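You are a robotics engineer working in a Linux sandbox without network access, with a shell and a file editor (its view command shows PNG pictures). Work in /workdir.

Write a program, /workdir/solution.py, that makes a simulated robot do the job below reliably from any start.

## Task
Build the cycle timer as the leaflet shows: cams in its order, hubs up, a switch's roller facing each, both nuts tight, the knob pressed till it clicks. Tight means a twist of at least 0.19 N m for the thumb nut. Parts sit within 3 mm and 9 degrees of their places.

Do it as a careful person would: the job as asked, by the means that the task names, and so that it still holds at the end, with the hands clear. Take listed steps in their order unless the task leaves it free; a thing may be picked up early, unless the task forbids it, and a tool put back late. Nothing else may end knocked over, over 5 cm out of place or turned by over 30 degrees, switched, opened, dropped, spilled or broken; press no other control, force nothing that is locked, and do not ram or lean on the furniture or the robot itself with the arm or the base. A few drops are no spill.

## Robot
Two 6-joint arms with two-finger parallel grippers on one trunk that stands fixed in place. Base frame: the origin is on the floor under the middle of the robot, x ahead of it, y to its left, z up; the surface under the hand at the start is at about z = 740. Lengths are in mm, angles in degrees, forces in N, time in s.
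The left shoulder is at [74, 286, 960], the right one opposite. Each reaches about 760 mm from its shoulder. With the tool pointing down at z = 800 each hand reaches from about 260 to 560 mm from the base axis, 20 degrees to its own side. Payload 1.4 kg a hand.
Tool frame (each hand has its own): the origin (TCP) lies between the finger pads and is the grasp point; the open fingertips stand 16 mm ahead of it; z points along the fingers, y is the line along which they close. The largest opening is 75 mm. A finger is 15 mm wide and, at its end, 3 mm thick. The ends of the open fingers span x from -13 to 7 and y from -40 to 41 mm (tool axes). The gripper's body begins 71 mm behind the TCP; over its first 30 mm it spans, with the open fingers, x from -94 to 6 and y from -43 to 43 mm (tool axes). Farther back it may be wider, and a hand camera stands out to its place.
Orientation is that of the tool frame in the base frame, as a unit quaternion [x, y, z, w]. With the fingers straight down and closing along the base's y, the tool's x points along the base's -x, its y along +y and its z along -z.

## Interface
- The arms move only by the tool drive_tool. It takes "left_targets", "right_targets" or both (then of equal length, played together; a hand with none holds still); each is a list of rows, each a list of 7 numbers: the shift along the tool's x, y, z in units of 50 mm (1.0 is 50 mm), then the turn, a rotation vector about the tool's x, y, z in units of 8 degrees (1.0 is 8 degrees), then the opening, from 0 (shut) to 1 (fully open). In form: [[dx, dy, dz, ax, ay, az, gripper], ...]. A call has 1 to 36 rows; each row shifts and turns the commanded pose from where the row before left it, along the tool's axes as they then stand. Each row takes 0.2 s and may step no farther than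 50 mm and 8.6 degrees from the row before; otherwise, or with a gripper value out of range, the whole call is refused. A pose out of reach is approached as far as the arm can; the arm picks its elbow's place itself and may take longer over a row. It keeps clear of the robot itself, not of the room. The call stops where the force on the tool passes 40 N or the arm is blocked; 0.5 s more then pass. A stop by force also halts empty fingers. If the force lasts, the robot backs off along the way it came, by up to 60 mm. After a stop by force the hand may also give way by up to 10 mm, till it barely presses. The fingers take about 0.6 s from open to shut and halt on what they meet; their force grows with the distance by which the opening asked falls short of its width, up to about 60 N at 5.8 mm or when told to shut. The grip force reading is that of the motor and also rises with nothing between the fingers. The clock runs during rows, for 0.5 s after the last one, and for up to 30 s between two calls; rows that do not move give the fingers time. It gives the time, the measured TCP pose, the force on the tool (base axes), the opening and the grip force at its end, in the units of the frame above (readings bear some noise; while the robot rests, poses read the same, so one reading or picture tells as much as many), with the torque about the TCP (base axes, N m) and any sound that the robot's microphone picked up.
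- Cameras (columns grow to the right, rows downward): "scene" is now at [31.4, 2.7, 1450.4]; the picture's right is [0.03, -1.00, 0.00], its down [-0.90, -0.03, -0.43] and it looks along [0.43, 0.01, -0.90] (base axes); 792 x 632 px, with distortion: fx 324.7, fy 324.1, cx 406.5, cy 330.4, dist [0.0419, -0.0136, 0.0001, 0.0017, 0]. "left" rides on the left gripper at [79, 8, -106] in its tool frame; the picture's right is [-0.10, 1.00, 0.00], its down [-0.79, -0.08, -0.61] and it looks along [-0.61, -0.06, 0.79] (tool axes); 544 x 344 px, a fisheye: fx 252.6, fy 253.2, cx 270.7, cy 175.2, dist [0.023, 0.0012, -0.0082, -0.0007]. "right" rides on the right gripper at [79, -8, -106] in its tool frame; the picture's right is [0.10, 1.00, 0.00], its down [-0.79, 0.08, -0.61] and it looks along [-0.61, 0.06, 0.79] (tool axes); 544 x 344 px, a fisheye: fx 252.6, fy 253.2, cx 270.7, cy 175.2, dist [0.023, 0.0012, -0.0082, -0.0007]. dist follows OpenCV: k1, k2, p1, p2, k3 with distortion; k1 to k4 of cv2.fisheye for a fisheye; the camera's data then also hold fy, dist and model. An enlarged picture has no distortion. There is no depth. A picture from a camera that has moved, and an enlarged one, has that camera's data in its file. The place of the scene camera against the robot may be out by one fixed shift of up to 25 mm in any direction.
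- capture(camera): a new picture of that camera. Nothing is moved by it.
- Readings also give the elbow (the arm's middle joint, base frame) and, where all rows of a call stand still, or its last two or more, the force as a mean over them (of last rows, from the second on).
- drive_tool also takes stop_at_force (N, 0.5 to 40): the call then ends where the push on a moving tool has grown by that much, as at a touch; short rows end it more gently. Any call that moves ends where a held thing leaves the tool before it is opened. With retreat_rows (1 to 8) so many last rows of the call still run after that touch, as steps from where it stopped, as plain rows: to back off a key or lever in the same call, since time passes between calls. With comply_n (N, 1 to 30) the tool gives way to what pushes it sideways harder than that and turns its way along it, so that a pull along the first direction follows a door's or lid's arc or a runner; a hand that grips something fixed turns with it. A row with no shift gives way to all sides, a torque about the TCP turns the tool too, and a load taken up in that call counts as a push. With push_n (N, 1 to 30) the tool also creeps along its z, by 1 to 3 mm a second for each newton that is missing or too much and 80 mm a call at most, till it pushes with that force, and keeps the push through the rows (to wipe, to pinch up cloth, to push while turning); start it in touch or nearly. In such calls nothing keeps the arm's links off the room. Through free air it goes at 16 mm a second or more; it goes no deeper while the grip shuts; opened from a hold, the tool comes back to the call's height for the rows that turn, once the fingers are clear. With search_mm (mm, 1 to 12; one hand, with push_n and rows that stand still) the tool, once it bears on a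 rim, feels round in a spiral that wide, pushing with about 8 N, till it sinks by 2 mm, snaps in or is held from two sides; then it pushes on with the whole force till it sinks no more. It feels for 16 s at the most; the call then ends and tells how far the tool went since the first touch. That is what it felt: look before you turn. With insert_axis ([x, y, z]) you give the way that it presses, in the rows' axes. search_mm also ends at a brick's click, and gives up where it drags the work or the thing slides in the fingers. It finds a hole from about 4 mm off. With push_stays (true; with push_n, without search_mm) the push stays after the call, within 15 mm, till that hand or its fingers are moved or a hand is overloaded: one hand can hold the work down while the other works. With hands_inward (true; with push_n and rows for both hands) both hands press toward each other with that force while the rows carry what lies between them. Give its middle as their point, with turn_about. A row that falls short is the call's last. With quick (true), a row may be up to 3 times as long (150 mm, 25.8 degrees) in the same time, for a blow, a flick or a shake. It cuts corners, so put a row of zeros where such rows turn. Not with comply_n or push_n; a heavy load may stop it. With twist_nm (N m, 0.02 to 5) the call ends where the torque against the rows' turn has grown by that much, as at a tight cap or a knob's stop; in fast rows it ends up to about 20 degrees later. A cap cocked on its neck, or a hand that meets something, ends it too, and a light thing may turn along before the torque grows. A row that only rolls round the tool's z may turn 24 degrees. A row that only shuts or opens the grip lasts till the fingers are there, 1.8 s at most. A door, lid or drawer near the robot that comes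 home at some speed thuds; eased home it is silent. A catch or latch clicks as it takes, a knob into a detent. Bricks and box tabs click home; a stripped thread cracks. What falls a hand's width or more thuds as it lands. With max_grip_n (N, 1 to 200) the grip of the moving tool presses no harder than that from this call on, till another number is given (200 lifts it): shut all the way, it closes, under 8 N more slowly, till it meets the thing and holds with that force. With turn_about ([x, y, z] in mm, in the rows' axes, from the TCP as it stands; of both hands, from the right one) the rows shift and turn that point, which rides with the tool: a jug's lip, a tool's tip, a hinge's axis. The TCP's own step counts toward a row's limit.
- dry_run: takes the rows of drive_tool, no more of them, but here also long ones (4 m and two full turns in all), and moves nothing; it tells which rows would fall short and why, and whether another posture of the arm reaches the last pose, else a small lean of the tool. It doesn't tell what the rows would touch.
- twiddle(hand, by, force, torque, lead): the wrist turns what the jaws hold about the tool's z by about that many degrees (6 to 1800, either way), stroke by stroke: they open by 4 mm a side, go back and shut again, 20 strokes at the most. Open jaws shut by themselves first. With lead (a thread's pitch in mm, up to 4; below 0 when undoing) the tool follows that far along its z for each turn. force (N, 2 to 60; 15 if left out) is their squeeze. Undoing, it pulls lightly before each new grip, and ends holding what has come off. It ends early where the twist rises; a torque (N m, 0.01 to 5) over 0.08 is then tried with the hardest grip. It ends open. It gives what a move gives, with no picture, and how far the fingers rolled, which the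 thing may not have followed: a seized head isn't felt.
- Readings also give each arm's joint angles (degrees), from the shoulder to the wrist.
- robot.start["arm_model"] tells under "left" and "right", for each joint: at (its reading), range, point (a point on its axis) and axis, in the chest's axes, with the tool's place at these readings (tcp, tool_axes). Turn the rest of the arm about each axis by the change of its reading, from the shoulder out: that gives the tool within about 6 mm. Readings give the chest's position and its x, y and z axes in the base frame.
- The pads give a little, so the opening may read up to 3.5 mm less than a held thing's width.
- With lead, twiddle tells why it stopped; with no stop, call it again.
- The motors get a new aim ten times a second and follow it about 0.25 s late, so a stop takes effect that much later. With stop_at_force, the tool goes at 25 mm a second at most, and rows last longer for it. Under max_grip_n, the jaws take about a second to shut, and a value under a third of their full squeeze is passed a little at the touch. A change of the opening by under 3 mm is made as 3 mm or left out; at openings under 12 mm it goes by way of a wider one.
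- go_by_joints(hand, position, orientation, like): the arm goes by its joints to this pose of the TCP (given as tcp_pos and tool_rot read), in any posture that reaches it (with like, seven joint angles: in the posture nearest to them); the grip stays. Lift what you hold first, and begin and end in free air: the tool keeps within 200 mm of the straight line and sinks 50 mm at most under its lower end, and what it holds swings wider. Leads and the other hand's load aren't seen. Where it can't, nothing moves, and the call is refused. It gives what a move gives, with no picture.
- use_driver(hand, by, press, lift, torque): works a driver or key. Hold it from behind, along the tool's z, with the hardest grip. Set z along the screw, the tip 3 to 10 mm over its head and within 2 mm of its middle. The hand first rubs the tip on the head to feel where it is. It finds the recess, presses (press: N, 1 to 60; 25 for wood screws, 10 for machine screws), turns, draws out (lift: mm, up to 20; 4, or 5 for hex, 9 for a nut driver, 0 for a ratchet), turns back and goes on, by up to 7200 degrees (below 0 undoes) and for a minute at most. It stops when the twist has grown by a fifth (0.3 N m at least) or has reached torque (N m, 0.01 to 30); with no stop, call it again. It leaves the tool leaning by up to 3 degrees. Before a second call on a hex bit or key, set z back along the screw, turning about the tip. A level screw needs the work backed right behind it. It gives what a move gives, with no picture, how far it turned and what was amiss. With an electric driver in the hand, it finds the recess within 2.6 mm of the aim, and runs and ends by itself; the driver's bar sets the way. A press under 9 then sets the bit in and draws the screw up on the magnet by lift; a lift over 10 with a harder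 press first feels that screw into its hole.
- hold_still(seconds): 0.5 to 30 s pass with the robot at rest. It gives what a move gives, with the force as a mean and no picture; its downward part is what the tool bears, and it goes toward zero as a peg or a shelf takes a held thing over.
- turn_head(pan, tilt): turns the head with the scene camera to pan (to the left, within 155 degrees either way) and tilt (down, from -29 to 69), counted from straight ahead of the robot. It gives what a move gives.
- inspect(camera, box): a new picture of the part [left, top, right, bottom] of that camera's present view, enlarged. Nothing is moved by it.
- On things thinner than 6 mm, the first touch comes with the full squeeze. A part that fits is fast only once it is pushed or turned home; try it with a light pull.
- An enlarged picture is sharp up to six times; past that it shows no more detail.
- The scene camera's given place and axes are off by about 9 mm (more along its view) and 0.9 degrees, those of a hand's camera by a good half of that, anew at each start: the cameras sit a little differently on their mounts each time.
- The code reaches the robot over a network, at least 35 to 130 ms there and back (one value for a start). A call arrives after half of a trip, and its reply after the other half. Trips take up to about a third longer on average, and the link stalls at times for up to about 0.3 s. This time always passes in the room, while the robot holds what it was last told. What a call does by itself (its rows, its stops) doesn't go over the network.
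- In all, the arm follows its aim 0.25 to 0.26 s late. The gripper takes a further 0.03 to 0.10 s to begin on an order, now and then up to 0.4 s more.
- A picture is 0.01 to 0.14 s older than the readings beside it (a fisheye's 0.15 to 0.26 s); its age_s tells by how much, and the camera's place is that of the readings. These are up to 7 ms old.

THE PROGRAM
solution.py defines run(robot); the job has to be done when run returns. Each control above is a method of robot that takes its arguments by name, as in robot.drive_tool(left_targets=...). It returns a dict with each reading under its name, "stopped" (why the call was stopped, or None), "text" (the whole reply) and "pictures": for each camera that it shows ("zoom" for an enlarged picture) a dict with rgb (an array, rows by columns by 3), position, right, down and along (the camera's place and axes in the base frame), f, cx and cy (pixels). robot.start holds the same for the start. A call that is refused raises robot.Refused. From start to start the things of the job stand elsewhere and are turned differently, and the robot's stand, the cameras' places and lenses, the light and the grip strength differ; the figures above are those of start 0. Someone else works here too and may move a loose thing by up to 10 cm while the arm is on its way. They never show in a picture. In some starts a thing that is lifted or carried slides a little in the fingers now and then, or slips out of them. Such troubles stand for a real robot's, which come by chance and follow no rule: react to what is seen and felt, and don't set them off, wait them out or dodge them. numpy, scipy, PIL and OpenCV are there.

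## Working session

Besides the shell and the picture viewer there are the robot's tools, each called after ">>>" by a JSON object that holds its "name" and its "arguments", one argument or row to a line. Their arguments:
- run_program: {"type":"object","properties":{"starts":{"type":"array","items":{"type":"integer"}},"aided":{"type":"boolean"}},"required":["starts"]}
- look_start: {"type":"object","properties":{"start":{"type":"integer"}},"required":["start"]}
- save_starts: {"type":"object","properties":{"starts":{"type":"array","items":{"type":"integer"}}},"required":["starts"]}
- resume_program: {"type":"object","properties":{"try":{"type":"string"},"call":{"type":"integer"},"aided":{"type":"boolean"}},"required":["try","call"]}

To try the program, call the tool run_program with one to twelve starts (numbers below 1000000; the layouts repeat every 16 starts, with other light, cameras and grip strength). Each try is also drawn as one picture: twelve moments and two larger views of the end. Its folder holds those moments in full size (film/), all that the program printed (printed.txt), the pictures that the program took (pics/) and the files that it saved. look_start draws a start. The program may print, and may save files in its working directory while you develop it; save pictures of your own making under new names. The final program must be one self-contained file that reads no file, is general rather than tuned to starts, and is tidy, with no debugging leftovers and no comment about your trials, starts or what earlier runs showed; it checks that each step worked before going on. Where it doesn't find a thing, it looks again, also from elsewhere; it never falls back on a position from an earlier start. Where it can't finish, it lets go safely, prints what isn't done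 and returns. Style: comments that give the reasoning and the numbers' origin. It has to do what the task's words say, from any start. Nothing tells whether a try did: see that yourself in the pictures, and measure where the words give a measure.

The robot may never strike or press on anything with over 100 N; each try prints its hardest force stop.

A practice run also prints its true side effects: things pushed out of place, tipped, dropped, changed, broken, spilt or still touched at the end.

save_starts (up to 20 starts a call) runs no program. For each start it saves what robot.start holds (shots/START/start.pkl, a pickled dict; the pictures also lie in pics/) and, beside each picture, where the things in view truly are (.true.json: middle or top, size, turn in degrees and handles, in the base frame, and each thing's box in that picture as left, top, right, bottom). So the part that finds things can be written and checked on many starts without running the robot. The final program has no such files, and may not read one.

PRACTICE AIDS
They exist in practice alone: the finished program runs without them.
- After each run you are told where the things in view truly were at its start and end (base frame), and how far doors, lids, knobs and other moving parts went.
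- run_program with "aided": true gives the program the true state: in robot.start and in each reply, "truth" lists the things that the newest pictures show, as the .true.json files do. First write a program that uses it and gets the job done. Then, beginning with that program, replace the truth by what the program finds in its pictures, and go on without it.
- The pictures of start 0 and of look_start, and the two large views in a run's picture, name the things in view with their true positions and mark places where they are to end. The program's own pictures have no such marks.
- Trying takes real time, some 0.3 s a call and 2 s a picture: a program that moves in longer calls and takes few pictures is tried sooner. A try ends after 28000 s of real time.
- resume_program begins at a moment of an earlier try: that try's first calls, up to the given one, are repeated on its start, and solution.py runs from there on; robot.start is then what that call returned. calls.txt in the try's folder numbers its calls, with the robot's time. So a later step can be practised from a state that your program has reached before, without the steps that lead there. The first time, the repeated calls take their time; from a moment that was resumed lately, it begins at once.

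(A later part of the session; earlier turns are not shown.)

```bash
cd /workdir && ls runs | tail -8 && wc -l src/*.py
```

```text
016_start1
017_start1
018_start1
019_start1
020_start0
020_start12
020_start4
020_start9
   151 src/p1_geometry.py
   296 src/p2_vision.py
   387 src/p3_parts.py
   219 src/p4_map.py
   287 src/p5_plan.py
   262 src/p6_arm.py
   265 src/p7_eyes.py
   358 src/p8_job.py
  2225 total
```

```bash
cd /workdir && cat src/p8_job.py
```

```text
# ---------------------------------------------------------------------------- the job

# The twist at which a nut counts as tight, as it is read: the 0.19 N m asked for, up to
# 0.08 of the wrist's own friction, and a margin.
TIGHT = .36
SNUG = .13      # more than a free nut ever reads; the lighter grip slips at about 0.2


class Builder:
    def __init__(self, robot):
        self.link, self.world = Link(robot), World()
        self.arms = {side: Arm(self.link, self.world, side) for side in SIDE}
        self.eyes = Eyes(self.link, self.world, self.arms)
        self.steps = None       # those of the leaflet that are still to do

    def prepare(self):
        for arm in self.arms.values():
            arm.park()
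        cams = self.eyes.read_leaflet()
        self.eyes.survey()
        if not self.world.frame.mapped:
            raise Trouble('the frame was not found')
        self.eyes.search(lambda: not self.eyes.missing())
        self.steps = seats_in_order(cams)

    def build(self):
        if dbg_restore(self) is None:  # DEV
            self.prepare()  # DEV
        # FINAL self.prepare()
        while self.steps:
            dbg_checkpoint(self)  # DEV
            self.do_step(*self.steps[0])
            self.steps.pop(0)

    def do_step(self, name, seat):
        for attempts_left in range(5, -1, -1):
            try:
                if seat.thing is None:
                    self.fit(self.fetch(name, seat), seat)
                return self.finish(seat)
            except Trouble as trouble:
                dbg('TROUBLE', trouble)  # DEV
                if not attempts_left:
                    raise
                self.recover(seat)

    def recover(self, seat):
        """Gets the hands empty and clear, to go on with a step afresh."""
        for arm in self.arms.values():
            if not arm.parked:
                arm.confirm_aim()
                arm.set_opening(arm.opening)        # gives a slipping part time to fall
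                if arm.has_lost_load() or not arm.load:
                    self.let_go(arm, seat)
                if not self.rise(arm):      # the fingers have hold of something that is fast
                    self.let_go(arm, seat)
                    self.rise(arm)
                if arm.load:
                    self.put_down(arm, nearest_spot(self.world, arm))

    def let_go(self, arm, seat):
        """Opens the fingers. A part that they had over its seat may well be on it now."""
        thing, arm.load = arm.load, None
        if thing:
            thing.last_seen = arm.tool[:2, 3]
            if thing.target is not None and norm((arm.tool - self.world.place(self.world.frame))[:2, 3]) < 110:
                seat.thing, thing.seat = thing, thing.target
            dbg_look(self, arm)  # DEV
        if arm.opening < arm.read('width'):
            arm.set_opening(opening_for(arm.read('width'), PLAY_AT_SEAT))

    def rise(self, arm):
        """Straight up out of whatever the hand is in; tells whether it came free."""
        frame, tool = self.world.place(self.world.frame), arm.tool
        near_frame = norm((tool - frame)[:2, 3]) < 130
        height = frame[2, 3] + SHAFT_TOP + 40 if near_frame else self.world.table + HOVER + 12
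        for z in np.arange(tool[2, 3], height - 3, 18.) + 18:
            arm.glide(shift(z=min(z, height) - tool[2, 3]) @ tool)
            if arm.tool[2, 3] < min(z, height) - 9:
                arm.glide(arm.tool)
                return False
        return True

    # Getting hold of a part.

    def fetch(self, name, seat):
        """Gets a part of that name into a hand that can fit it; gives the arm."""
        for _ in range(12):
            loose = [thing for thing in self.world.named(name) if thing.seat is None]
            for thing in loose:
                if not thing.mapped and (thing.last_seen is not None or not any(t.mapped for t in loose)):
                    self.eyes.find(thing)
            legs = [(plan(self.world, thing, seat), thing) for thing in loose if thing.mapped]
            leg, thing = min(legs, key=lambda option: option[0][0] if option[0] else np.inf)
            if not leg:
                raise Trouble(f'the {name} is out of reach')
            _, side, grasp, spot = leg
            dbg('plan', name, side, 'cost %.1f' % leg[0], grasp.yaw, grasp.tilt, self.world.place(thing)[:2, 3], None if spot is None else spot[:2, 3])  # DEV
            was_calibrated = self.arms[side].calibrated
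            arm = self.eyes.ready(side)
            seen = self.hover(arm, thing, grasp) if was_calibrated else None
            if seen is not None and self.pick(arm, thing, grasp, seen):
                if spot is None:
                    return arm
                self.put_down(arm, spot)
        raise Trouble(f'the {name} could not be picked up')

    def hover(self, arm, thing, grasp):
        """Where the part is seen from over the grasp; None if the plan has to be made anew."""
        planned = self.world.place(thing)
        arm.opening = opening_for(grasp.width, PLAY_AT_PICK)
        arm.travel(arm.joints_for(shift(z=HOVER) @ planned @ grasp.T))
        seen = self.eyes.measure(arm, thing)
        if seen is None:
            thing.mapped, thing.last_seen = False, planned[:2, 3]
            return None
        turn = wrap(yaw_of(seen) - yaw_of(planned)) if thing.kind.repeats else 0.
        if norm((seen - planned)[:2, 3]) > 10 or abs(turn) > 7:
            return None
        return pose(rz(yaw_of(planned) + turn), seen[:3, 3])

    def pick(self, arm, thing, grasp, seen):
        """Grips and lifts the part; tells whether it came along."""
        goal = seen @ grasp.T
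        arm.glide(shift(z=10) @ goal)
        arm.poise(goal, 6.)
        arm.stroke(6.5, 1. if grasp.tips == 0 else 0.)      # a light touch finds the table's height
        held = inv(arm.tool) @ seen
        dbg('pick off', untwist(inv(goal) @ arm.tool))  # DEV
        arm.set_opening(0.)
        dbg('grip', arm.read('width'), grasp.width, arm.read('grasp_force'))  # DEV
        if not -5 < arm.read('width') - grasp.width < 3:
            arm.set_opening(opening_for(grasp.width, PLAY_AT_PICK))
            arm.glide(shift(z=HOVER) @ goal)
            return False
        held[1, 3] = inv(grasp.T)[1, 3]     # the fingers have centred it
        arm.load, arm.held, thing.mapped, thing.target = thing, held, False, None
        arm.glide(shift(z=HOVER) @ goal)
        self.eyes.measure_load(arm)
        return True

    def put_down(self, arm, spot):
        thing, width = arm.load, arm.read('width')
        goal = spot @ inv(arm.held)
        goal = shift(z=max(0, self.world.table - tips_of(goal, width))) @ goal
        arm.travel(arm.joints_for(shift(z=HOVER) @ goal))
        arm.glide(shift(z=-2.5) @ goal, step=8.)
        self.world.put(thing, arm.tool @ arm.held, (3, 3, 3))
        arm.load, thing.rest = None, 0.
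        arm.set_opening(opening_for(width, PLAY_AT_PICK))
        arm.glide(shift(z=HOVER) @ goal)

    # Fitting it.

    def choose_turn(self, arm, seat):
        """The best of the part's right poses for the way it is held, and the height over
        that at which to let go."""
        world, options = self.world, []
        obstacles = world.obstacles()
        for turn in seat_turns(arm.load.kind):
            target = seat.pose @ pose(rz(turn))
            tool = world.place(world.frame) @ target @ inv(arm.held)
            cost, short = seat_cost(obstacles, tool, arm.read('width'), seat.slides, SLACK)
            options.append((cost + reach_cost(world, arm.side, tool, seat.rise, SLACK), turn, short, target))
        cost, _, short, target = min(options)
        dbg('turn cost', cost, 'short', short)  # DEV
        if not np.isfinite(cost):
            raise Trouble(f'the {arm.load.name} is held so that it cannot be fitted')
        return target, short

    def sight(self, arm):
        """The frame and the held part in one picture, so that the readings' errors cancel."""
        frame = self.world.frame
        view = arm.look(np.vstack([apply(self.world.place(frame), corners_of(frame, 5)),
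                                   apply(arm.tool @ arm.held, corners_of(arm.load, 5))]))
        self.eyes.measure_load(arm, view)
        seen = self.eyes.measure(arm, frame, view)
        if seen is None:
            raise Trouble('the frame is not where it was')
        return seen

    def fit(self, arm, seat):
        """Puts the held part over its shaft, pins or stud and lets it go there."""
        thing = arm.load
        target, short = self.choose_turn(arm, seat)
        frame, thing.target = self.world.place(self.world.frame), target

        def at(height):
            """The tool's pose with the part that far over its seat."""
            return frame @ shift(z=height) @ target @ inv(arm.held)

        def part(q):
            """The part's pose in its seat's axes."""
            return inv(frame @ target) @ self.world.tool(arm.side, q) @ arm.held

        def depth():
            return entry - part(arm.q)[2, 3]
        entry = seat.entry - seat.pose[2, 3]
        arm.travel(arm.joints_for(at(entry + 22)))
        frame = self.sight(arm)
        for attempt in range(4):
            arm.glide(at(entry + 9))
            for look in range(6):
                arm.poise(at(entry - 1.5), 8.)
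                frame = self.sight(arm)
                ahead = part(arm.q + arm.shoulder_turn(arm.q, 1.5 - depth()))
                miss = norm((apply(ahead, seat.holes) - seat.holes)[:, :2], axis=1).max()
                dbg('miss %.2f' % miss, untwist(ahead), 'height %.1f' % -depth())  # DEV
                if miss < .8 + .15 * look:
                    break
            arm.stroke(8 - depth(), .4)
            frame = self.sight(arm)
            dbg('CONTACT', thing.name, untwist(part(arm.q)), 'depth %.1f' % depth(), 'cam', (inv(frame @ target) @ arm.tool @ self.world.mounts[arm.side])[:2, 3])  # DEV
            if depth() < 3.5:
                arm.wiggle(at(entry - 6), 3.5 + .5 * attempt)
                frame = self.sight(arm)
                dbg('WIGGLED', thing.name, untwist(part(arm.q)), 'depth %.1f' % depth())  # DEV
            if depth() > 3.5:
                break
        else:
            raise Trouble(f'the {thing.name} did not go on')
        if seat.slides:
            arm.glide(at(short - 2), step=8., may_stop=True, stop_at_force=20)
            dbg('slid', untwist(part(arm.q)), 'short', short, arm.read('force'))  # DEV
            if part(arm.q)[2, 3] > short + 8:
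                raise Trouble(f'the {thing.name} stuck on its way down')
        arm.load, seat.thing, thing.seat = None, thing, target
        arm.set_opening(opening_for(arm.read('width'), PLAY_AT_SEAT))
        arm.glide(at(entry + 22))

    def finish(self, seat):
        """Makes sure of a part that was let go on its seat, and fastens it if it is to be."""
        thing = seat.thing
        arm = next((arm for arm in self.arms.values() if not arm.parked), None)
        height = self.height_of(arm, seat)[0] if arm else None
        for roll in (0, 80, -80):       # it may be hidden from where the hand is
            if height is None:
                height = self.height_of(self.eyes.overlook(thing, roll), seat)[0]
        if height is None:
            seat.thing, thing.seat, thing.last_seen = None, None, self.world.place(thing)[:2, 3]
            raise Trouble(f'the {thing.name} is not on its seat')
        if thing.name == 'thumb nut':
            self.screw_down(seat)
        elif thing.name == 'knob':
            self.press_home(seat)
        elif height > 3:
            raise Trouble(f'the {thing.name} stands {height:.0f} mm over its seat')

    def height_of(self, arm, seat):
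        """How far over its seat a part is seen (None if it is not), and the frame as seen."""
        world, thing = self.world, seat.thing
        view = arm.look(apply(world.place(world.frame), corners_of(world.frame, 5)))
        frame = self.eyes.measure(arm, world.frame, view)
        if frame is None:
            return None, None
        home = inv(world.camera(view)) @ frame @ thing.target
        screens = self.eyes.screens(view, thing)
        fits = [fit_shape(thing.kind.shape, home @ shift(z=z), view, screens, (.5, .5, 3, 1.5, 1.5, 4), 2.)
                for z in np.arange(0, min(seat.entry - seat.pose[2, 3], 15), 1.5)]
        fit = max(fits, key=lambda fit: fit.score)
        height = (inv(home) @ fit.T)[2, 3]
        dbg_fit('seat ' + thing.name, view, thing.kind.shape, fit, screens, untwist(inv(home) @ fit.T), np.array([f.score for f in fits]))  # DEV
        if fit.score < thing.kind.least_score or height < -3:
            return None, frame
        # Under 2 mm it is the fit's own error, except for the parts that are yet to go down.
        thing.seat = thing.target @ shift(z=height if height > 2 or not seat.slides else 0.)
        return height, frame

    def watch(self, arm, seat):
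        """The height of a part that is being fastened, and its pose as this arm sees it."""
        height, frame = self.height_of(arm, seat)
        if height is None:
            raise Trouble(f'the {seat.thing.name} was lost from sight')
        return height, frame @ seat.thing.seat

    # The nuts.

    def screw_down(self, seat):
        """Runs a nut down its stud, stroke by stroke, and tightens it."""
        nut = seat.thing
        side, grip, first, last = plan_turning(self.world, nut)
        dbg('turning', side, first, last, rotvec(grip))  # DEV
        arm, wide = self.eyes.ready(side), opening_for(2 * nut.kind.radius, PLAY_AT_NUT)
        arm.opening = wide
        arm.travel(arm.joints_for(shift(z=15) @ self.world.place(nut) @ pose(rz(first)) @ grip))
        height, axis = self.watch(arm, seat)
        arm.glide(axis @ pose(rz(first)) @ grip, step=8.)
        # The thread's pitch is 1 mm; three turns more are allowed for it to catch.
        for _ in range(int(360 * (height + 3) / (first - last)) + 2):
            self.grip_nut(arm, nut, arm.GRIP)
            # On a nut that has come home the fingers slip and walk off it, so near its seat
            # (the height is seen to half a millimetre) the stroke is made in short pieces.
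            piece = first - last if height > .6 + (first - last) / 360 else 22.
            yaw, home = first, False
            while yaw > last and not home:
                arm.orbit(axis @ shift(z=-1), grip, yaw, max(last, yaw - piece))
                yaw, home = max(last, yaw - piece), arm.read('ft_torque')[2] > SNUG
                dbg('turned', first - yaw, untwist(inv(axis @ pose(rz(yaw)) @ grip) @ arm.tool), arm.read('ft_torque'))  # DEV
            arm.set_opening(wide)
            arm.confirm_aim()
            arm.orbit(axis, grip, yaw, first)
            height, axis = self.watch(arm, seat)
            if height < 1. and (home or height < -.5) and self.wring(arm, nut, axis, grip, first):
                self.rise(arm)
                return
        raise Trouble('a thumb nut did not come tight')

    def grip_nut(self, arm, nut, force):
        arm.set_opening(0., force)
        if not -5 < arm.read('width') - 2 * nut.kind.radius < 3:
            raise Trouble('the fingers missed a thumb nut')

    def wring(self, arm, nut, axis, grip, first):
        """Turns on in small steps with the hardest grip; tells whether the nut came tight."""
        arm.settle(arm.joints_for(axis @ pose(rz(first)) @ grip))
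        self.grip_nut(arm, nut, 200.)
        yaw, torque = first, 0.
        while torque < TIGHT and first - yaw < 28:
            step = 2. if torque < TIGHT / 2 else 1.
            arm.orbit(axis, grip, yaw, yaw - step)
            yaw, torque = yaw - step, arm.read('ft_torque')[2]
            dbg('wring', first - yaw, arm.read('ft_torque'), arm.read('force'), arm.read('grasp_force'), 'J6', arm.q[5], arm.aim[5] - arm.q[5], untwist(inv(axis @ pose(rz(yaw)) @ grip) @ arm.tool)[:3])  # DEV
        arm.set_opening(opening_for(2 * nut.kind.radius, PLAY_AT_NUT))
        return torque >= TIGHT

    # The knob.

    def press_home(self, seat):
        """Presses the knob with the shut fingertips, harder and harder, till it clicks."""
        knob = seat.thing
        side, goal = plan_pressing(self.world, knob)
        arm, grip = self.eyes.ready(side), inv(self.world.place(knob)) @ goal
        arm.opening = 45.       # open, the fingers let the camera see the knob
        arm.travel(arm.joints_for(shift(z=16) @ goal))
        height, at = self.watch(arm, seat)
        arm.set_opening(0.)
        arm.poise(at @ grip, 6.)
        arm.stroke(6.5, .7)
        touch = arm.q
        for force in range(6, 35, 4):
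            going = arm.bear_down(touch, force)
            dbg('press', force, arm.read('force'), arm.read('ft_torque'), untwist(inv(at) @ arm.tool @ inv(grip)), arm.aim - arm.q, {k: v for k, v in self.link.readings.items() if 'left' not in k and 'right' not in k and k not in ('text', 'pictures', 'truth') and 'chest' not in k})  # DEV
            if not going or arm.read('force')[2] > 31:
                break
        arm.bear_down(touch, 0.)
        arm.glide(shift(z=16) @ at @ grip)
        arm.set_opening(45.)
        self.watch(arm, seat)


def run(robot):
    builder = Builder(robot)
    try:
        builder.build()
    except Trouble as trouble:
        print('Not done:', trouble)
    finally:  # DEV
        dbg_end(builder)  # DEV
```

```bash
cd /workdir && cat src/p6_arm.py src/p7_eyes.py
```

```text
# ---------------------------------------------------------------------------- the arms

class Link:
    """The robot, with its newest readings."""

    def __init__(self, robot):
        self.robot, self.readings = robot, robot.start
        self.readings = dbg_start(robot)  # DEV

    def call(self, control, **arguments):
        reply = getattr(self.robot, control)(**arguments)
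        dbg_call(control, arguments, reply)  # DEV
        if 'left_tcp_pos' in reply:
            self.readings = reply
        return reply


def route(world, side, start, goal, points):
    """Waypoints for the joints. The way keeps a wide berth, which narrows only toward ends
    that are themselves near something."""
    obstacles = world.obstacles()

    def room(T):
        return min(obstacles.clearance(T, points), apply(T, points)[:, 2].min() - world.table)

    def rows(a, b):
        return max(norm(forward(side, a)[:3, 3] - forward(side, b)[:3, 3]) / 45, abs(a - b).max() / 8)

    def ways_out(q):
        T = world.tool(side, q)
        inward = (arm_base(side) - T[:3, 3])[:2]
        steps = ((40, 0), (90, 0), (140, 0), (200, 0), (50, 50), (120, 70), (190, 140), (40, -50), (150, -70))
        raised = world.joints(side, np.array([shift(*back * inward / norm(inward), up) @ T
                                              for up, back in steps]))
        return [q, *raised[joint_margin(raised) > 1]]

    @lru_cache(maxsize=None)
    def shortfall(a, b):
        worst = 0.
        for q in np.linspace(stops[a], stops[b], 2 + int(3 * rows(stops[a], stops[b]))):
            T = world.tool(side, q)
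            berth = min(25., *(had - 2 + .25 * norm(T[:3, 3] - at) for had, at in ends))
            worst = max(worst, berth - room(T))
        return worst
    ends = [(room(T), T[:3, 3]) for T in (world.tool(side, q) for q in (start, goal))]
    outs, ins = ways_out(start), ways_out(goal)
    stops = outs + ins
    ways = [(0, i, len(outs) + j, len(outs)) for i in range(len(outs)) for j in range(len(ins))]
    ways.sort(key=lambda way: sum(rows(stops[a], stops[b]) for a, b in zip(way, way[1:])))
    for allowed in (0., 6., 14.):
        for way in ways:
            if all(shortfall(way[k], way[k + 1]) <= allowed for k in (0, 2, 1)):
                dbg('route', way, allowed)  # DEV
                return [stops[k] for k in dict.fromkeys(way)]
    raise Trouble(f'the {side} arm has no free way')


class Arm:
    """Moves one arm by its joints, whose friction decides where it ends up."""
    # How far each joint trails its aim, in degrees.
    LAG = np.array([.35, .9, .5, .45, .45, .4])
    # A dying shake leaves each joint near the middle of its friction band, and the tool
    # within a millimetre. Shoulder and elbow swing against each other to keep the height.
    SHAKE = np.outer([1.5, -1.2, 1, -.8, .65, -.5, .35, -.2, 0, 0], [.8, 1.2, -1, 1, -.9, .9])
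    STIFFNESS = rad([80, 80, 80, 10, 10, 10])       # N m to the degree
    GRIP = 30.

    def __init__(self, link, world, side):
        self.link, self.world, self.side = link, world, side
        self.lens = link.readings['pictures'][side]
        self.given_mount = inv(self.reading) @ View(self.lens, side).given_pose
        world.mounts[side] = self.given_mount
        self.aim = self.q
        self.droop = np.array([0, 0, .2, 0, 0, 0])      # where the joints settle, less their aims
        self.opening = 75.
        self.load, self.held = None, None       # the thing in the fingers, and its pose there
        self.parked = self.calibrated = False
        self.looks = 0

    def read(self, name):
        return self.link.readings[f'{self.side}_{name}']

    @property
    def reading(self):
        return pose(Rotation.from_quat(self.read('tool_rot')).as_matrix(), self.read('tcp_pos'))

    def joints_at(self, reading):
        """The pose is read more finely than the joints, but fails at a stretched elbow."""
        q = inverse(self.side, reading)
        return q if np.isfinite(q).all() else np.array(self.read('joint angles')[:6], float)

    @property
    def q(self):
        return self.joints_at(self.reading)

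    @property
    def tool(self):
        return self.world.tool(self.side, self.q)

    def joints_for(self, T):
        q = self.world.joints(self.side, T)
        if np.min(joint_margin(q)) < -1.5:
            raise Trouble(f'a pose is out of the {self.side} arm\'s reach')
        return q

    def points(self):
        """The hand and its load."""
        hand = hand_points(int(self.read('width') if self.load else self.opening))
        return np.vstack([hand, apply(self.held, part_points(self.load.kind))]) if self.load else hand

    def rows_to(self, q):
        """Rows that take the aim straight to q in joint space, each within the row's limits."""
        for count in range(1, 200):
            path = [forward(self.side, at) for at in np.linspace(self.aim, q, count + 1)]
            steps = np.array([untwist(inv(a) @ b) for a, b in zip(path, path[1:])])
            if norm(steps[:, :3], axis=1).max() < 48 and norm(steps[:, 3:], axis=1).max() < 8.3:
                break
        self.aim = np.array(q, float)
        return [[*step, self.opening / 75] for step in (steps / (50, 50, 50, 8, 8, 8)).tolist()]

    def drive(self, aims, may_stop=False, **options):
        """Plays the joints' aims; tells whether all of them were played."""
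        rows = [row for q in aims for row in self.rows_to(q)]
        for first in range(0, len(rows), 36):
            reply = self.link.call('drive_tool', **{f'{self.side}_targets': rows[first:first + 36]}, **options)
            if reply['stopped']:
                self.aim = self.q
                if may_stop and not self.has_lost_load():
                    return False
                raise Trouble(f'the {self.side} arm was stopped: {reply["stopped"]}')
        dbg_joints(self)  # DEV
        return True

    def has_lost_load(self):
        return self.load is not None and self.read('width') < 10       # the thinnest part is 18

    def confirm_aim(self):
        """Rows only add to the robot's aim, which is not told, and which shifts at a stop or
        under a grip on something fast. A move by joints sets it outright."""
        q = self.q
        T = forward(self.side, q)
        try:
            self.link.call('go_by_joints', hand=self.side, position=T[:3, 3].tolist(),
                           orientation=Rotation.from_matrix(T[:3, :3]).as_quat().tolist())
            self.aim = q
        except self.link.robot.Refused:
            dbg('REFUSED go_by_joints', q)  # DEV
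            pass        # the aim as reckoned is off by a few millimetres at most

    def lead(self, q, motion):
        """The aim that brings the joints to q when they move that way."""
        return q - self.droop + self.LAG * np.tanh(motion / .25)

    def travel(self, q):
        self.confirm_aim()
        stops = route(self.world, self.side, self.q, q, self.points())
        self.parked = False
        self.drive(stops[1:-1] + [self.lead(q, q - stops[-2])] * 2)

    def glide(self, goal, step=15., **options):
        """Straight to the true pose goal. The first row is short, for the joints to break away."""
        start = self.tool
        move = untwist(inv(start) @ goal)
        count = int(max(norm(move[:3]) / step, norm(move[3:]) / 5)) + 1
        shares = np.r_[0, .25, 1:count + 1] / count
        path = self.joints_for(np.array([start @ twist(share * move) for share in shares]))
        aims = self.lead(path[1:], np.diff(path, axis=0) / np.diff(shares)[:, None])
        return self.drive([*aims, aims[-1]], **options)

    def settle(self, q):
        self.drive(q - self.droop + self.SHAKE)
        dbg('settle', self.q - q, 'droop', self.droop, 'at', q.round())  # DEV
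        self.droop += .35 * np.clip(self.q - q, -.5, .5)

    def shoulder_turn(self, q, drop):
        """The turn of the shoulder alone that lowers the tool by so much."""
        reach = norm((forward(self.side, q)[:3, 3] - arm_base(self.side))[:2]) - 20
        return np.array([0, deg(drop / reach), 0, 0, 0, 0])

    def poise(self, goal, above):
        """Settles where a stroke of the shoulder leads to the goal."""
        q = self.joints_for(goal)
        self.settle(q - self.shoulder_turn(q, above))

    def stroke(self, drop, lean=0.):
        """Goes down from a settled pose. Friction holds the other joints exactly where they
        are, which no move of them all could match. The shoulder goes on by lean degrees."""
        turn = self.shoulder_turn(self.q, drop) + (0, lean, 0, 0, 0, 0)
        aims = np.tile(self.aim, (5, 1))
        aims[:, 1] = self.lead(self.q + np.outer([.25, .5, .75, 1, 1], turn), 10 * turn)[:, 1]
        before = self.q  # DEV
        self.drive(aims, may_stop=True)
        dbg('stroke', turn[1], self.q - before, 'aim', self.aim[1] - self.q[1], self.read('force'))  # DEV

    def orbit(self, axis, grip, start, end, **options):
        """Turns the hand about the z of axis; grip is its pose in those axes at yaw 0."""
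        yaws = np.linspace(start, end, int(abs(end - start) / 7.5) + 2)
        path = self.joints_for(np.array([axis @ pose(rz(yaw)) @ grip for yaw in yaws]))
        aims = self.lead(path, np.gradient(path, axis=0))
        return self.drive([*aims, aims[-1]], **options)

    def bear_down(self, q, force):
        """Aims each joint past q by its share of the load, so that fingertips which are held
        up there press straight down. Lowering the aim itself would also push them sideways."""
        heights = [apply(forward(self.side, q + d), PAD[1])[2] for d in np.vstack([np.zeros(6), .01 * np.eye(6)])]
        torques = force * deg(heights[0] - np.array(heights[1:])) / .01 / 1000
        aim = self.lead(q, torques) + torques / self.STIFFNESS
        return self.drive([(self.aim + aim) / 2, aim, aim], may_stop=True)

    def wiggle(self, goal, radius, turn=0.):
        """Circles about a goal that is blocked, in a widening spiral, to let a hole find its
        pin. The shoulder keeps leaning on it."""
        phases = np.arange(0, 1081, 45)
        sizes = np.linspace(.3, 1, len(phases))
        path = self.joints_for(np.array([goal] + [
            shift(*goal[:3, 3] + size * radius * rz(phase)[0]) @ pose(rz(size * turn * np.sin(rad(.7 * phase)))
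                                                                      @ goal[:3, :3])
            for phase, size in zip(phases, sizes)] + [goal]))
        motion = 8 * np.diff(path, axis=0)
        motion[:, 1] = 1
        return self.drive(self.lead(path[1:], motion), may_stop=True)

    def set_opening(self, opening, force=GRIP):
        self.opening = opening
        self.drive([self.aim] * 2, max_grip_n=force)

    def look(self, points):
        """An enlarged picture of the points. Boxes under 90 pixels would show no more."""
        uv = to_pixels(self.lens, apply(inv(self.tool @ self.world.mounts[self.side]), points))
        size = np.array(self.lens['rgb'].shape[1::-1])
        low, high = np.clip(uv.min(0) - 6, 0, size), np.clip(uv.max(0) + 6, 0, size)
        half = np.minimum(max(45, (high - low).max() / 2), size / 2)
        centre = np.clip((low + high) / 2, half, size - half)
        reply = self.link.call('inspect', camera=self.side,
                               box=np.r_[centre - half, centre + half].astype(int).tolist())
        view = View(reply['pictures']['zoom'], self.side, width=self.read('width'))
        view.q = self.joints_at(view.given_pose @ inv(self.given_mount))
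        return view

    def park(self):
        """Folded away to its own side, out of the other arm's way and the head camera's."""
        if not self.parked:
            q = np.array([95. * SIDE[self.side], -10, 100, 80, 0, 0])
            if self.world.frame.mapped:
                self.travel(q)
            else:       # at the start the hands are above everything
                self.drive([q, q])
            self.parked = True

    def find_mount(self):
        """The camera sits some millimetres off its given place; the fingers show where."""
        shape = fingers_shape(round(self.read('width'), 1))
        view = self.look(apply(self.tool, shape.points[shape.points[:, 2] > -25]))
        fits = [fit_shape(shape, inv(self.given_mount) @ shift(*offset), view, (), (8, 8, 8, .3, .3, .3), 5.)
                for offset in product((0, -8, 8), repeat=3)]
        fit = max(fits, key=lambda fit: fit.score)
        dbg_fit('fingers', view, shape, fit, (), untwist(inv(self.given_mount) @ inv(fit.T)))  # DEV
        if fit.score > .5:
            self.world.mounts[self.side] = inv(fit.T)
        return fit.score > .5


# ---------------------------------------------------------------------------- finding things

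def corners_of(thing, grow=0.):
    """Points that span the thing in a picture, in its own axes."""
    kind = thing.kind
    rim = kind.outline * (1 + grow / norm(kind.outline, axis=1)[:, None])
    top = rim * (.85, .1) if kind.name == 'frame' else rim
    return np.vstack([level(rim, 0), level(top, kind.height)])


class Eyes:
    """Keeps the map true with the head's and the hands' cameras."""
    # Patches of the table for the head camera; together they span what the arms can reach.
    PATCHES, PATCH_HALF = [(x, y) for x in (310, 630) for y in (-285, 85, 455)], 210.

    def __init__(self, link, world, arms):
        self.link, self.world, self.arms = link, world, arms

    def ready(self, side):
        """The arm, with the other one out of its way and its readings' errors known."""
        arm = self.arms[side]
        for other in self.arms.values():
            if other is not arm:
                other.park()
        if not arm.calibrated:
            arm.calibrated = True
            self.calibrate(arm)
        return arm

    # The head camera.

    def head_picture(self, points=None):
        """The whole view, or an enlarged one of the points."""
        if points is None:
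            self.wide = View(self.link.call('capture', camera='scene')['pictures']['scene'], 'scene')
            return self.wide
        uv = self.wide.pixels(apply(inv(self.world.camera(self.wide)), points))
        size = self.wide.rgb.shape[1::-1]
        box = np.r_[np.clip(uv.min(0), 0, size), np.clip(uv.max(0), 0, size)].astype(int).tolist()
        return View(self.link.call('inspect', camera='scene', box=box)['pictures']['zoom'], 'scene')

    def read_leaflet(self):
        """Maps the leaflet and gives the cams' names from the bottom up."""
        world, shape = self.world, leaflet_shape()
        for glance in (None, (12, 52), (-12, 52), (0, 64)):
            if glance:
                self.link.call('turn_head', pan=glance[0], tilt=glance[1])
            wide = self.head_picture()
            fit = spot_leaflet(wide, world.camera(wide), world.table)
            if fit.score < .55:
                continue
            board = world.camera(wide) @ fit.T
            view = self.head_picture(apply(board, level(rect(-240, 240, -10, 330), 0)))
            fit = fit_shape(shape, inv(world.camera(view)) @ board, view, (), (5, 5, 8, 1, 1, 1), 4.)
            dbg_fit('leaflet', view, shape, fit)  # DEV
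            order = read_cam_order(view, fit.T)
            if order:
                world.put(world.leaflet, world.camera(view) @ fit.T)
                world.learn(view, world.leaflet, fit)
                return order
        raise Trouble('the leaflet could not be read')

    def missing(self):
        loads = [arm.load for arm in self.arms.values()]
        return [thing for thing in self.world.things
                if not thing.mapped and thing.seat is None and thing not in loads]

    def is_taken(self, point):
        """Whether the map already has something there."""
        for thing in self.world.things:
            if thing.mapped:
                x, y, _ = apply(inv(self.world.place(thing)), point)
                if (abs(thing.kind.outline).max(0) + 4 > (abs(x), abs(y))).all():
                    return True
        return False

    def spot(self, view, centre, half, screens=()):
        """What a view of a patch shows of the missing kinds, as (merit, view, kind, fit)."""
        world, camera = self.world, self.world.camera(view)
        leaflet = inv(camera) @ world.place(world.leaflet)
        found = spot_parts(view, inv(camera) @ shift(*centre, world.table), half,
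                           list(dict.fromkeys(thing.kind for thing in self.missing())), screens,
                           lambda T: behind_leaflet(T[:3, 3], leaflet) or self.is_taken((camera @ T)[:3, 3]))
        return [(merit, view, kind, fit) for merit, kind, fit in found]

    def enter(self, found, least):
        """Maps the missing things at their best sightings."""
        world = self.world
        for merit, view, kind, fit in sorted(found, key=lambda sighting: -sighting[0]):
            T = world.camera(view) @ fit.T
            thing = next((thing for thing in self.missing() if thing.kind is kind), None)
            if thing and merit > least and not self.is_taken(T[:3, 3]):
                dbg_fit('spot ' + kind.name, view, kind.shape, fit, (), merit, T[:3, 3], yaw_of(T))  # DEV
                world.put(thing, T)
                if not world.learn(view, thing, fit):
                    thing.mapped = False
                    continue
                thing.turn_is_sure, thing.last_seen = not kind.disc, None
                world.found_at.append(world.place(thing)[:2, 3])
                if kind.rest and thing is not world.frame and not world.sticks:
                    world.sticks = [world.place(thing) @ shift(x, 0, -kind.rest) for x in (-36, 36)]

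    def survey(self):
        """Looks for the missing things with the head camera."""
        for arm in self.arms.values():
            arm.park()
        self.head_picture()
        found = []
        for x, y in self.PATCHES:
            view = self.head_picture(level(rect(x - 190, x + 200, y - 215, y + 215), self.world.table))
            found += self.spot(view, (x, y), self.PATCH_HALF)
        # A sighting at the rim of its picture is a poor one; the frame gets a picture of its own.
        frames = [sighting for sighting in found if sighting[2].name == 'frame']
        if frames:
            _, view, kind, fit = max(frames, key=lambda sighting: sighting[0])
            T = self.world.camera(view) @ fit.T
            view = self.head_picture(apply(T, corners_of(self.world.frame, 50)))
            fit = recognise(kind, inv(self.world.camera(view)) @ T, view, 15, 180.)
            self.enter([(fit.score, view, kind, fit)], .4)
        self.enter(found, .42)
        dbg('survey: missing', [thing.name for thing in self.missing()])  # DEV

    # The hands' cameras.

    def viewpoint(self, side, point, distance, roll=0., without=None):
        """Joints for a look at the point from about that far, with the last joint near roll."""
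        world, options = self.world, []
        for yaw, pitch, lean, slant, farther in product(range(-180, 180, 15), (-20, 0, 15, 30), (-20, 0, 20),
                                                        (12, 25), (0, 60, 130)):
            R = pointing_down(yaw, pitch, lean)
            ray = R @ ry(-slant)[:, 2]
            eye = point - (distance + farther) * ray
            options.append((.1 * deg(np.arccos(-ray[2])) + .04 * farther + .05 * np.hypot(pitch, lean),
                            eye, pose(R, eye - R @ world.mounts[side][:3, 3])))
        costs, eyes, tools = map(np.array, zip(*options))
        qs = world.joints(side, tools)
        costs = costs + reach_cost(world, side, tools, 0) + .06 * np.nan_to_num(abs(qs[:, 5] - roll))
        obstacles, screens = world.obstacles(), world.obstacles(without=without)
        for k in np.argsort(costs)[:np.isfinite(costs).sum()]:
            sight = np.linspace(eyes[k], point, 20)[:-2]
            if (tools[k][2, 3] > world.table + 80 and obstacles.clearance(tools[k], hand_points(75)) >= 30
                    and (without is world.frame or screens.distances(sight).min() > 4)):
                return qs[k]
        return None

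    def overlook(self, thing, roll=0., distance=230.):
        """Brings the nearer hand that can to where it sees a thing on the frame."""
        point = self.world.place(thing)[:3, 3]
        for side in sorted(SIDE, key=lambda side: norm((point - arm_base(side))[:2])):
            if self.viewpoint(side, point, distance, roll, self.world.frame) is not None:
                arm = self.ready(side)
                arm.opening = 75.
                arm.travel(self.viewpoint(side, point, distance, roll, self.world.frame))
                return arm
        raise Trouble(f'no hand can look at the {thing.name}')

    def screens(self, view, thing=None):
        """What may hide the thing: the fingers, their load and the things about it."""
        world, arm = self.world, self.arms[view.camera]
        back, hand = inv(world.camera(view)), inv(world.mounts[arm.side])
        screens = [(fingers_shape(round(view.width)), hand, 1.5)]
        if arm.load and thing is not arm.load:
            screens.append((arm.load.kind.shape, hand @ arm.held, 1.5))
        if thing and thing is not arm.load:
            here = world.place(thing)[:3, 3]
            screens += [(other.kind.shape, back @ world.place(other), 1.) for other in world.things
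                        if other is not thing and (other.mapped or other.seat is not None)
                        and norm(world.place(other)[:3, 3] - here) < 130 + other.kind.radius]
        return screens

    def measure(self, arm, thing, view=None):
        """Where the arm sees a mapped thing, or None if it is not there. The pose is in the
        terms of this arm's model here and now, so it holds more finely than the map."""
        world, kind = self.world, thing.kind
        view = view or arm.look(apply(world.place(thing), corners_of(thing, 14 if arm.looks > 2 else 45)))
        expected, spread = world.expect(view, thing)
        screens = self.screens(view, thing)
        leeway = np.r_[5, 5, 2 * spread[2] + 1, 2 * spread[3:5] + .3, 6]
        turn = np.clip(3 * spread[5], 6, 180) if thing.turn_is_sure else 180.
        for radius, turn in ((np.clip(3 * spread[:2].max(), 6, 50), turn), (25 + kind.radius / 2, 180.)):
            fit = recognise(kind, expected, view, radius, turn, screens, leeway)
            misfit = colour_misfit(kind, fit.T, view) if thing is not world.frame else 0.
            dbg_fit('measure ' + thing.name, view, kind.shape, fit, screens, 'misfit', misfit, 'spread', spread)  # DEV
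            if fit.score < kind.least_score or misfit > 2.:
                continue
            if not (thing.turn_is_sure and world.learn(view, thing, fit)):
                world.put(thing, world.camera(view) @ fit.T)
                if not world.learn(view, thing, fit):
                    continue
            thing.turn_is_sure = True
            arm.looks += 1
            return world.camera(view) @ fit.T
        return None

    def measure_load(self, arm, view=None):
        """Finds how the part lies in the fingers now."""
        kind, mount = arm.load.kind, self.world.mounts[arm.side]
        if arm.has_lost_load():
            raise Trouble(f'the {kind.name} slipped out of the fingers')
        view = view or arm.look(apply(arm.tool @ arm.held, corners_of(arm.load, 10)))
        expected, screens, leeway = inv(mount) @ arm.held, self.screens(view, arm.load), (3, 3, 2, 3, 3, 4)
        fit = fit_shape(kind.shape, expected, view, screens, leeway, 1.5)
        if kind.disc or fit.score < .7:
            fit = max(fit, recognise(kind, expected, view, 8., 16., screens, leeway), key=lambda f: f.score)
        dbg_fit('load ' + kind.name, view, kind.shape, fit, screens, untwist(inv(expected) @ fit.T))  # DEV
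        if fit.score < kind.least_score:
            raise Trouble(f'the {kind.name} is not seen in the fingers')
        arm.held = mount @ fit.T

    def calibrate(self, arm):
        """Looks at the frame and at parts with the wrist turned three ways, which tells the
        joints' offsets apart."""
        world = self.world
        near = sorted((thing for thing in world.things if thing.mapped and thing is not world.frame
                       and thing.kind.repeats and not thing.kind.disc),
                      key=lambda thing: abs(norm((world.place(thing)[:3, 3] - arm_base(arm.side))[:2]) - 400))
        mounted = False
        for thing, distance, roll in zip([world.frame, world.frame] + near, (340, 300, 260, 230), (0, 70, -70, 0)):
            q = self.viewpoint(arm.side, world.place(thing)[:3, 3], distance, roll, thing)
            if q is not None:
                arm.travel(q)
                mounted = mounted or arm.find_mount()
                self.measure(arm, thing)
        if not mounted or arm.looks < 2:
            arm.calibrated = False
            raise Trouble(f'the {arm.side} hand\'s camera did not find its bearings')

    def scan(self, centre, sides=tuple(SIDE)):
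        """Looks for the missing things on one patch, with the nearer hand that can."""
        point = np.r_[centre, self.world.table]
        for side in sorted(sides, key=lambda side: norm((point - arm_base(side))[:2])):
            if self.viewpoint(side, point, 320) is not None:
                arm = self.ready(side)
                q = self.viewpoint(side, point, 320)
                if q is not None:
                    arm.opening = 75.
                    arm.travel(q)
                    view = arm.look(point + level(arc(150, count=12), 0))
                    self.enter(self.spot(view, centre, 130., self.screens(view)), .42)
                    return

    def search(self, wanted):
        """Scans the table by hand till wanted() holds. The strip under the robot's platform
        comes first, since the head cannot see it."""
        found_at = np.array(self.world.found_at)
        patches = [(x, y) for x in (220, 400, 580) for y in np.arange(490, -420, -170)
                   if norm(found_at - (x, y), axis=1).min() < 190]
        for patch in patches:
            if wanted():
                return
            self.scan(patch)

    def find(self, thing):
        """Maps a missing thing: where it was, then from the head, then by hand all over."""
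        def found():
            return thing.mapped
        if thing.last_seen is not None:
            self.scan(thing.last_seen)
        if not found():
            self.survey()
        self.search(found)
        if not found():
            raise Trouble(f'the {thing.name} was not found')
```

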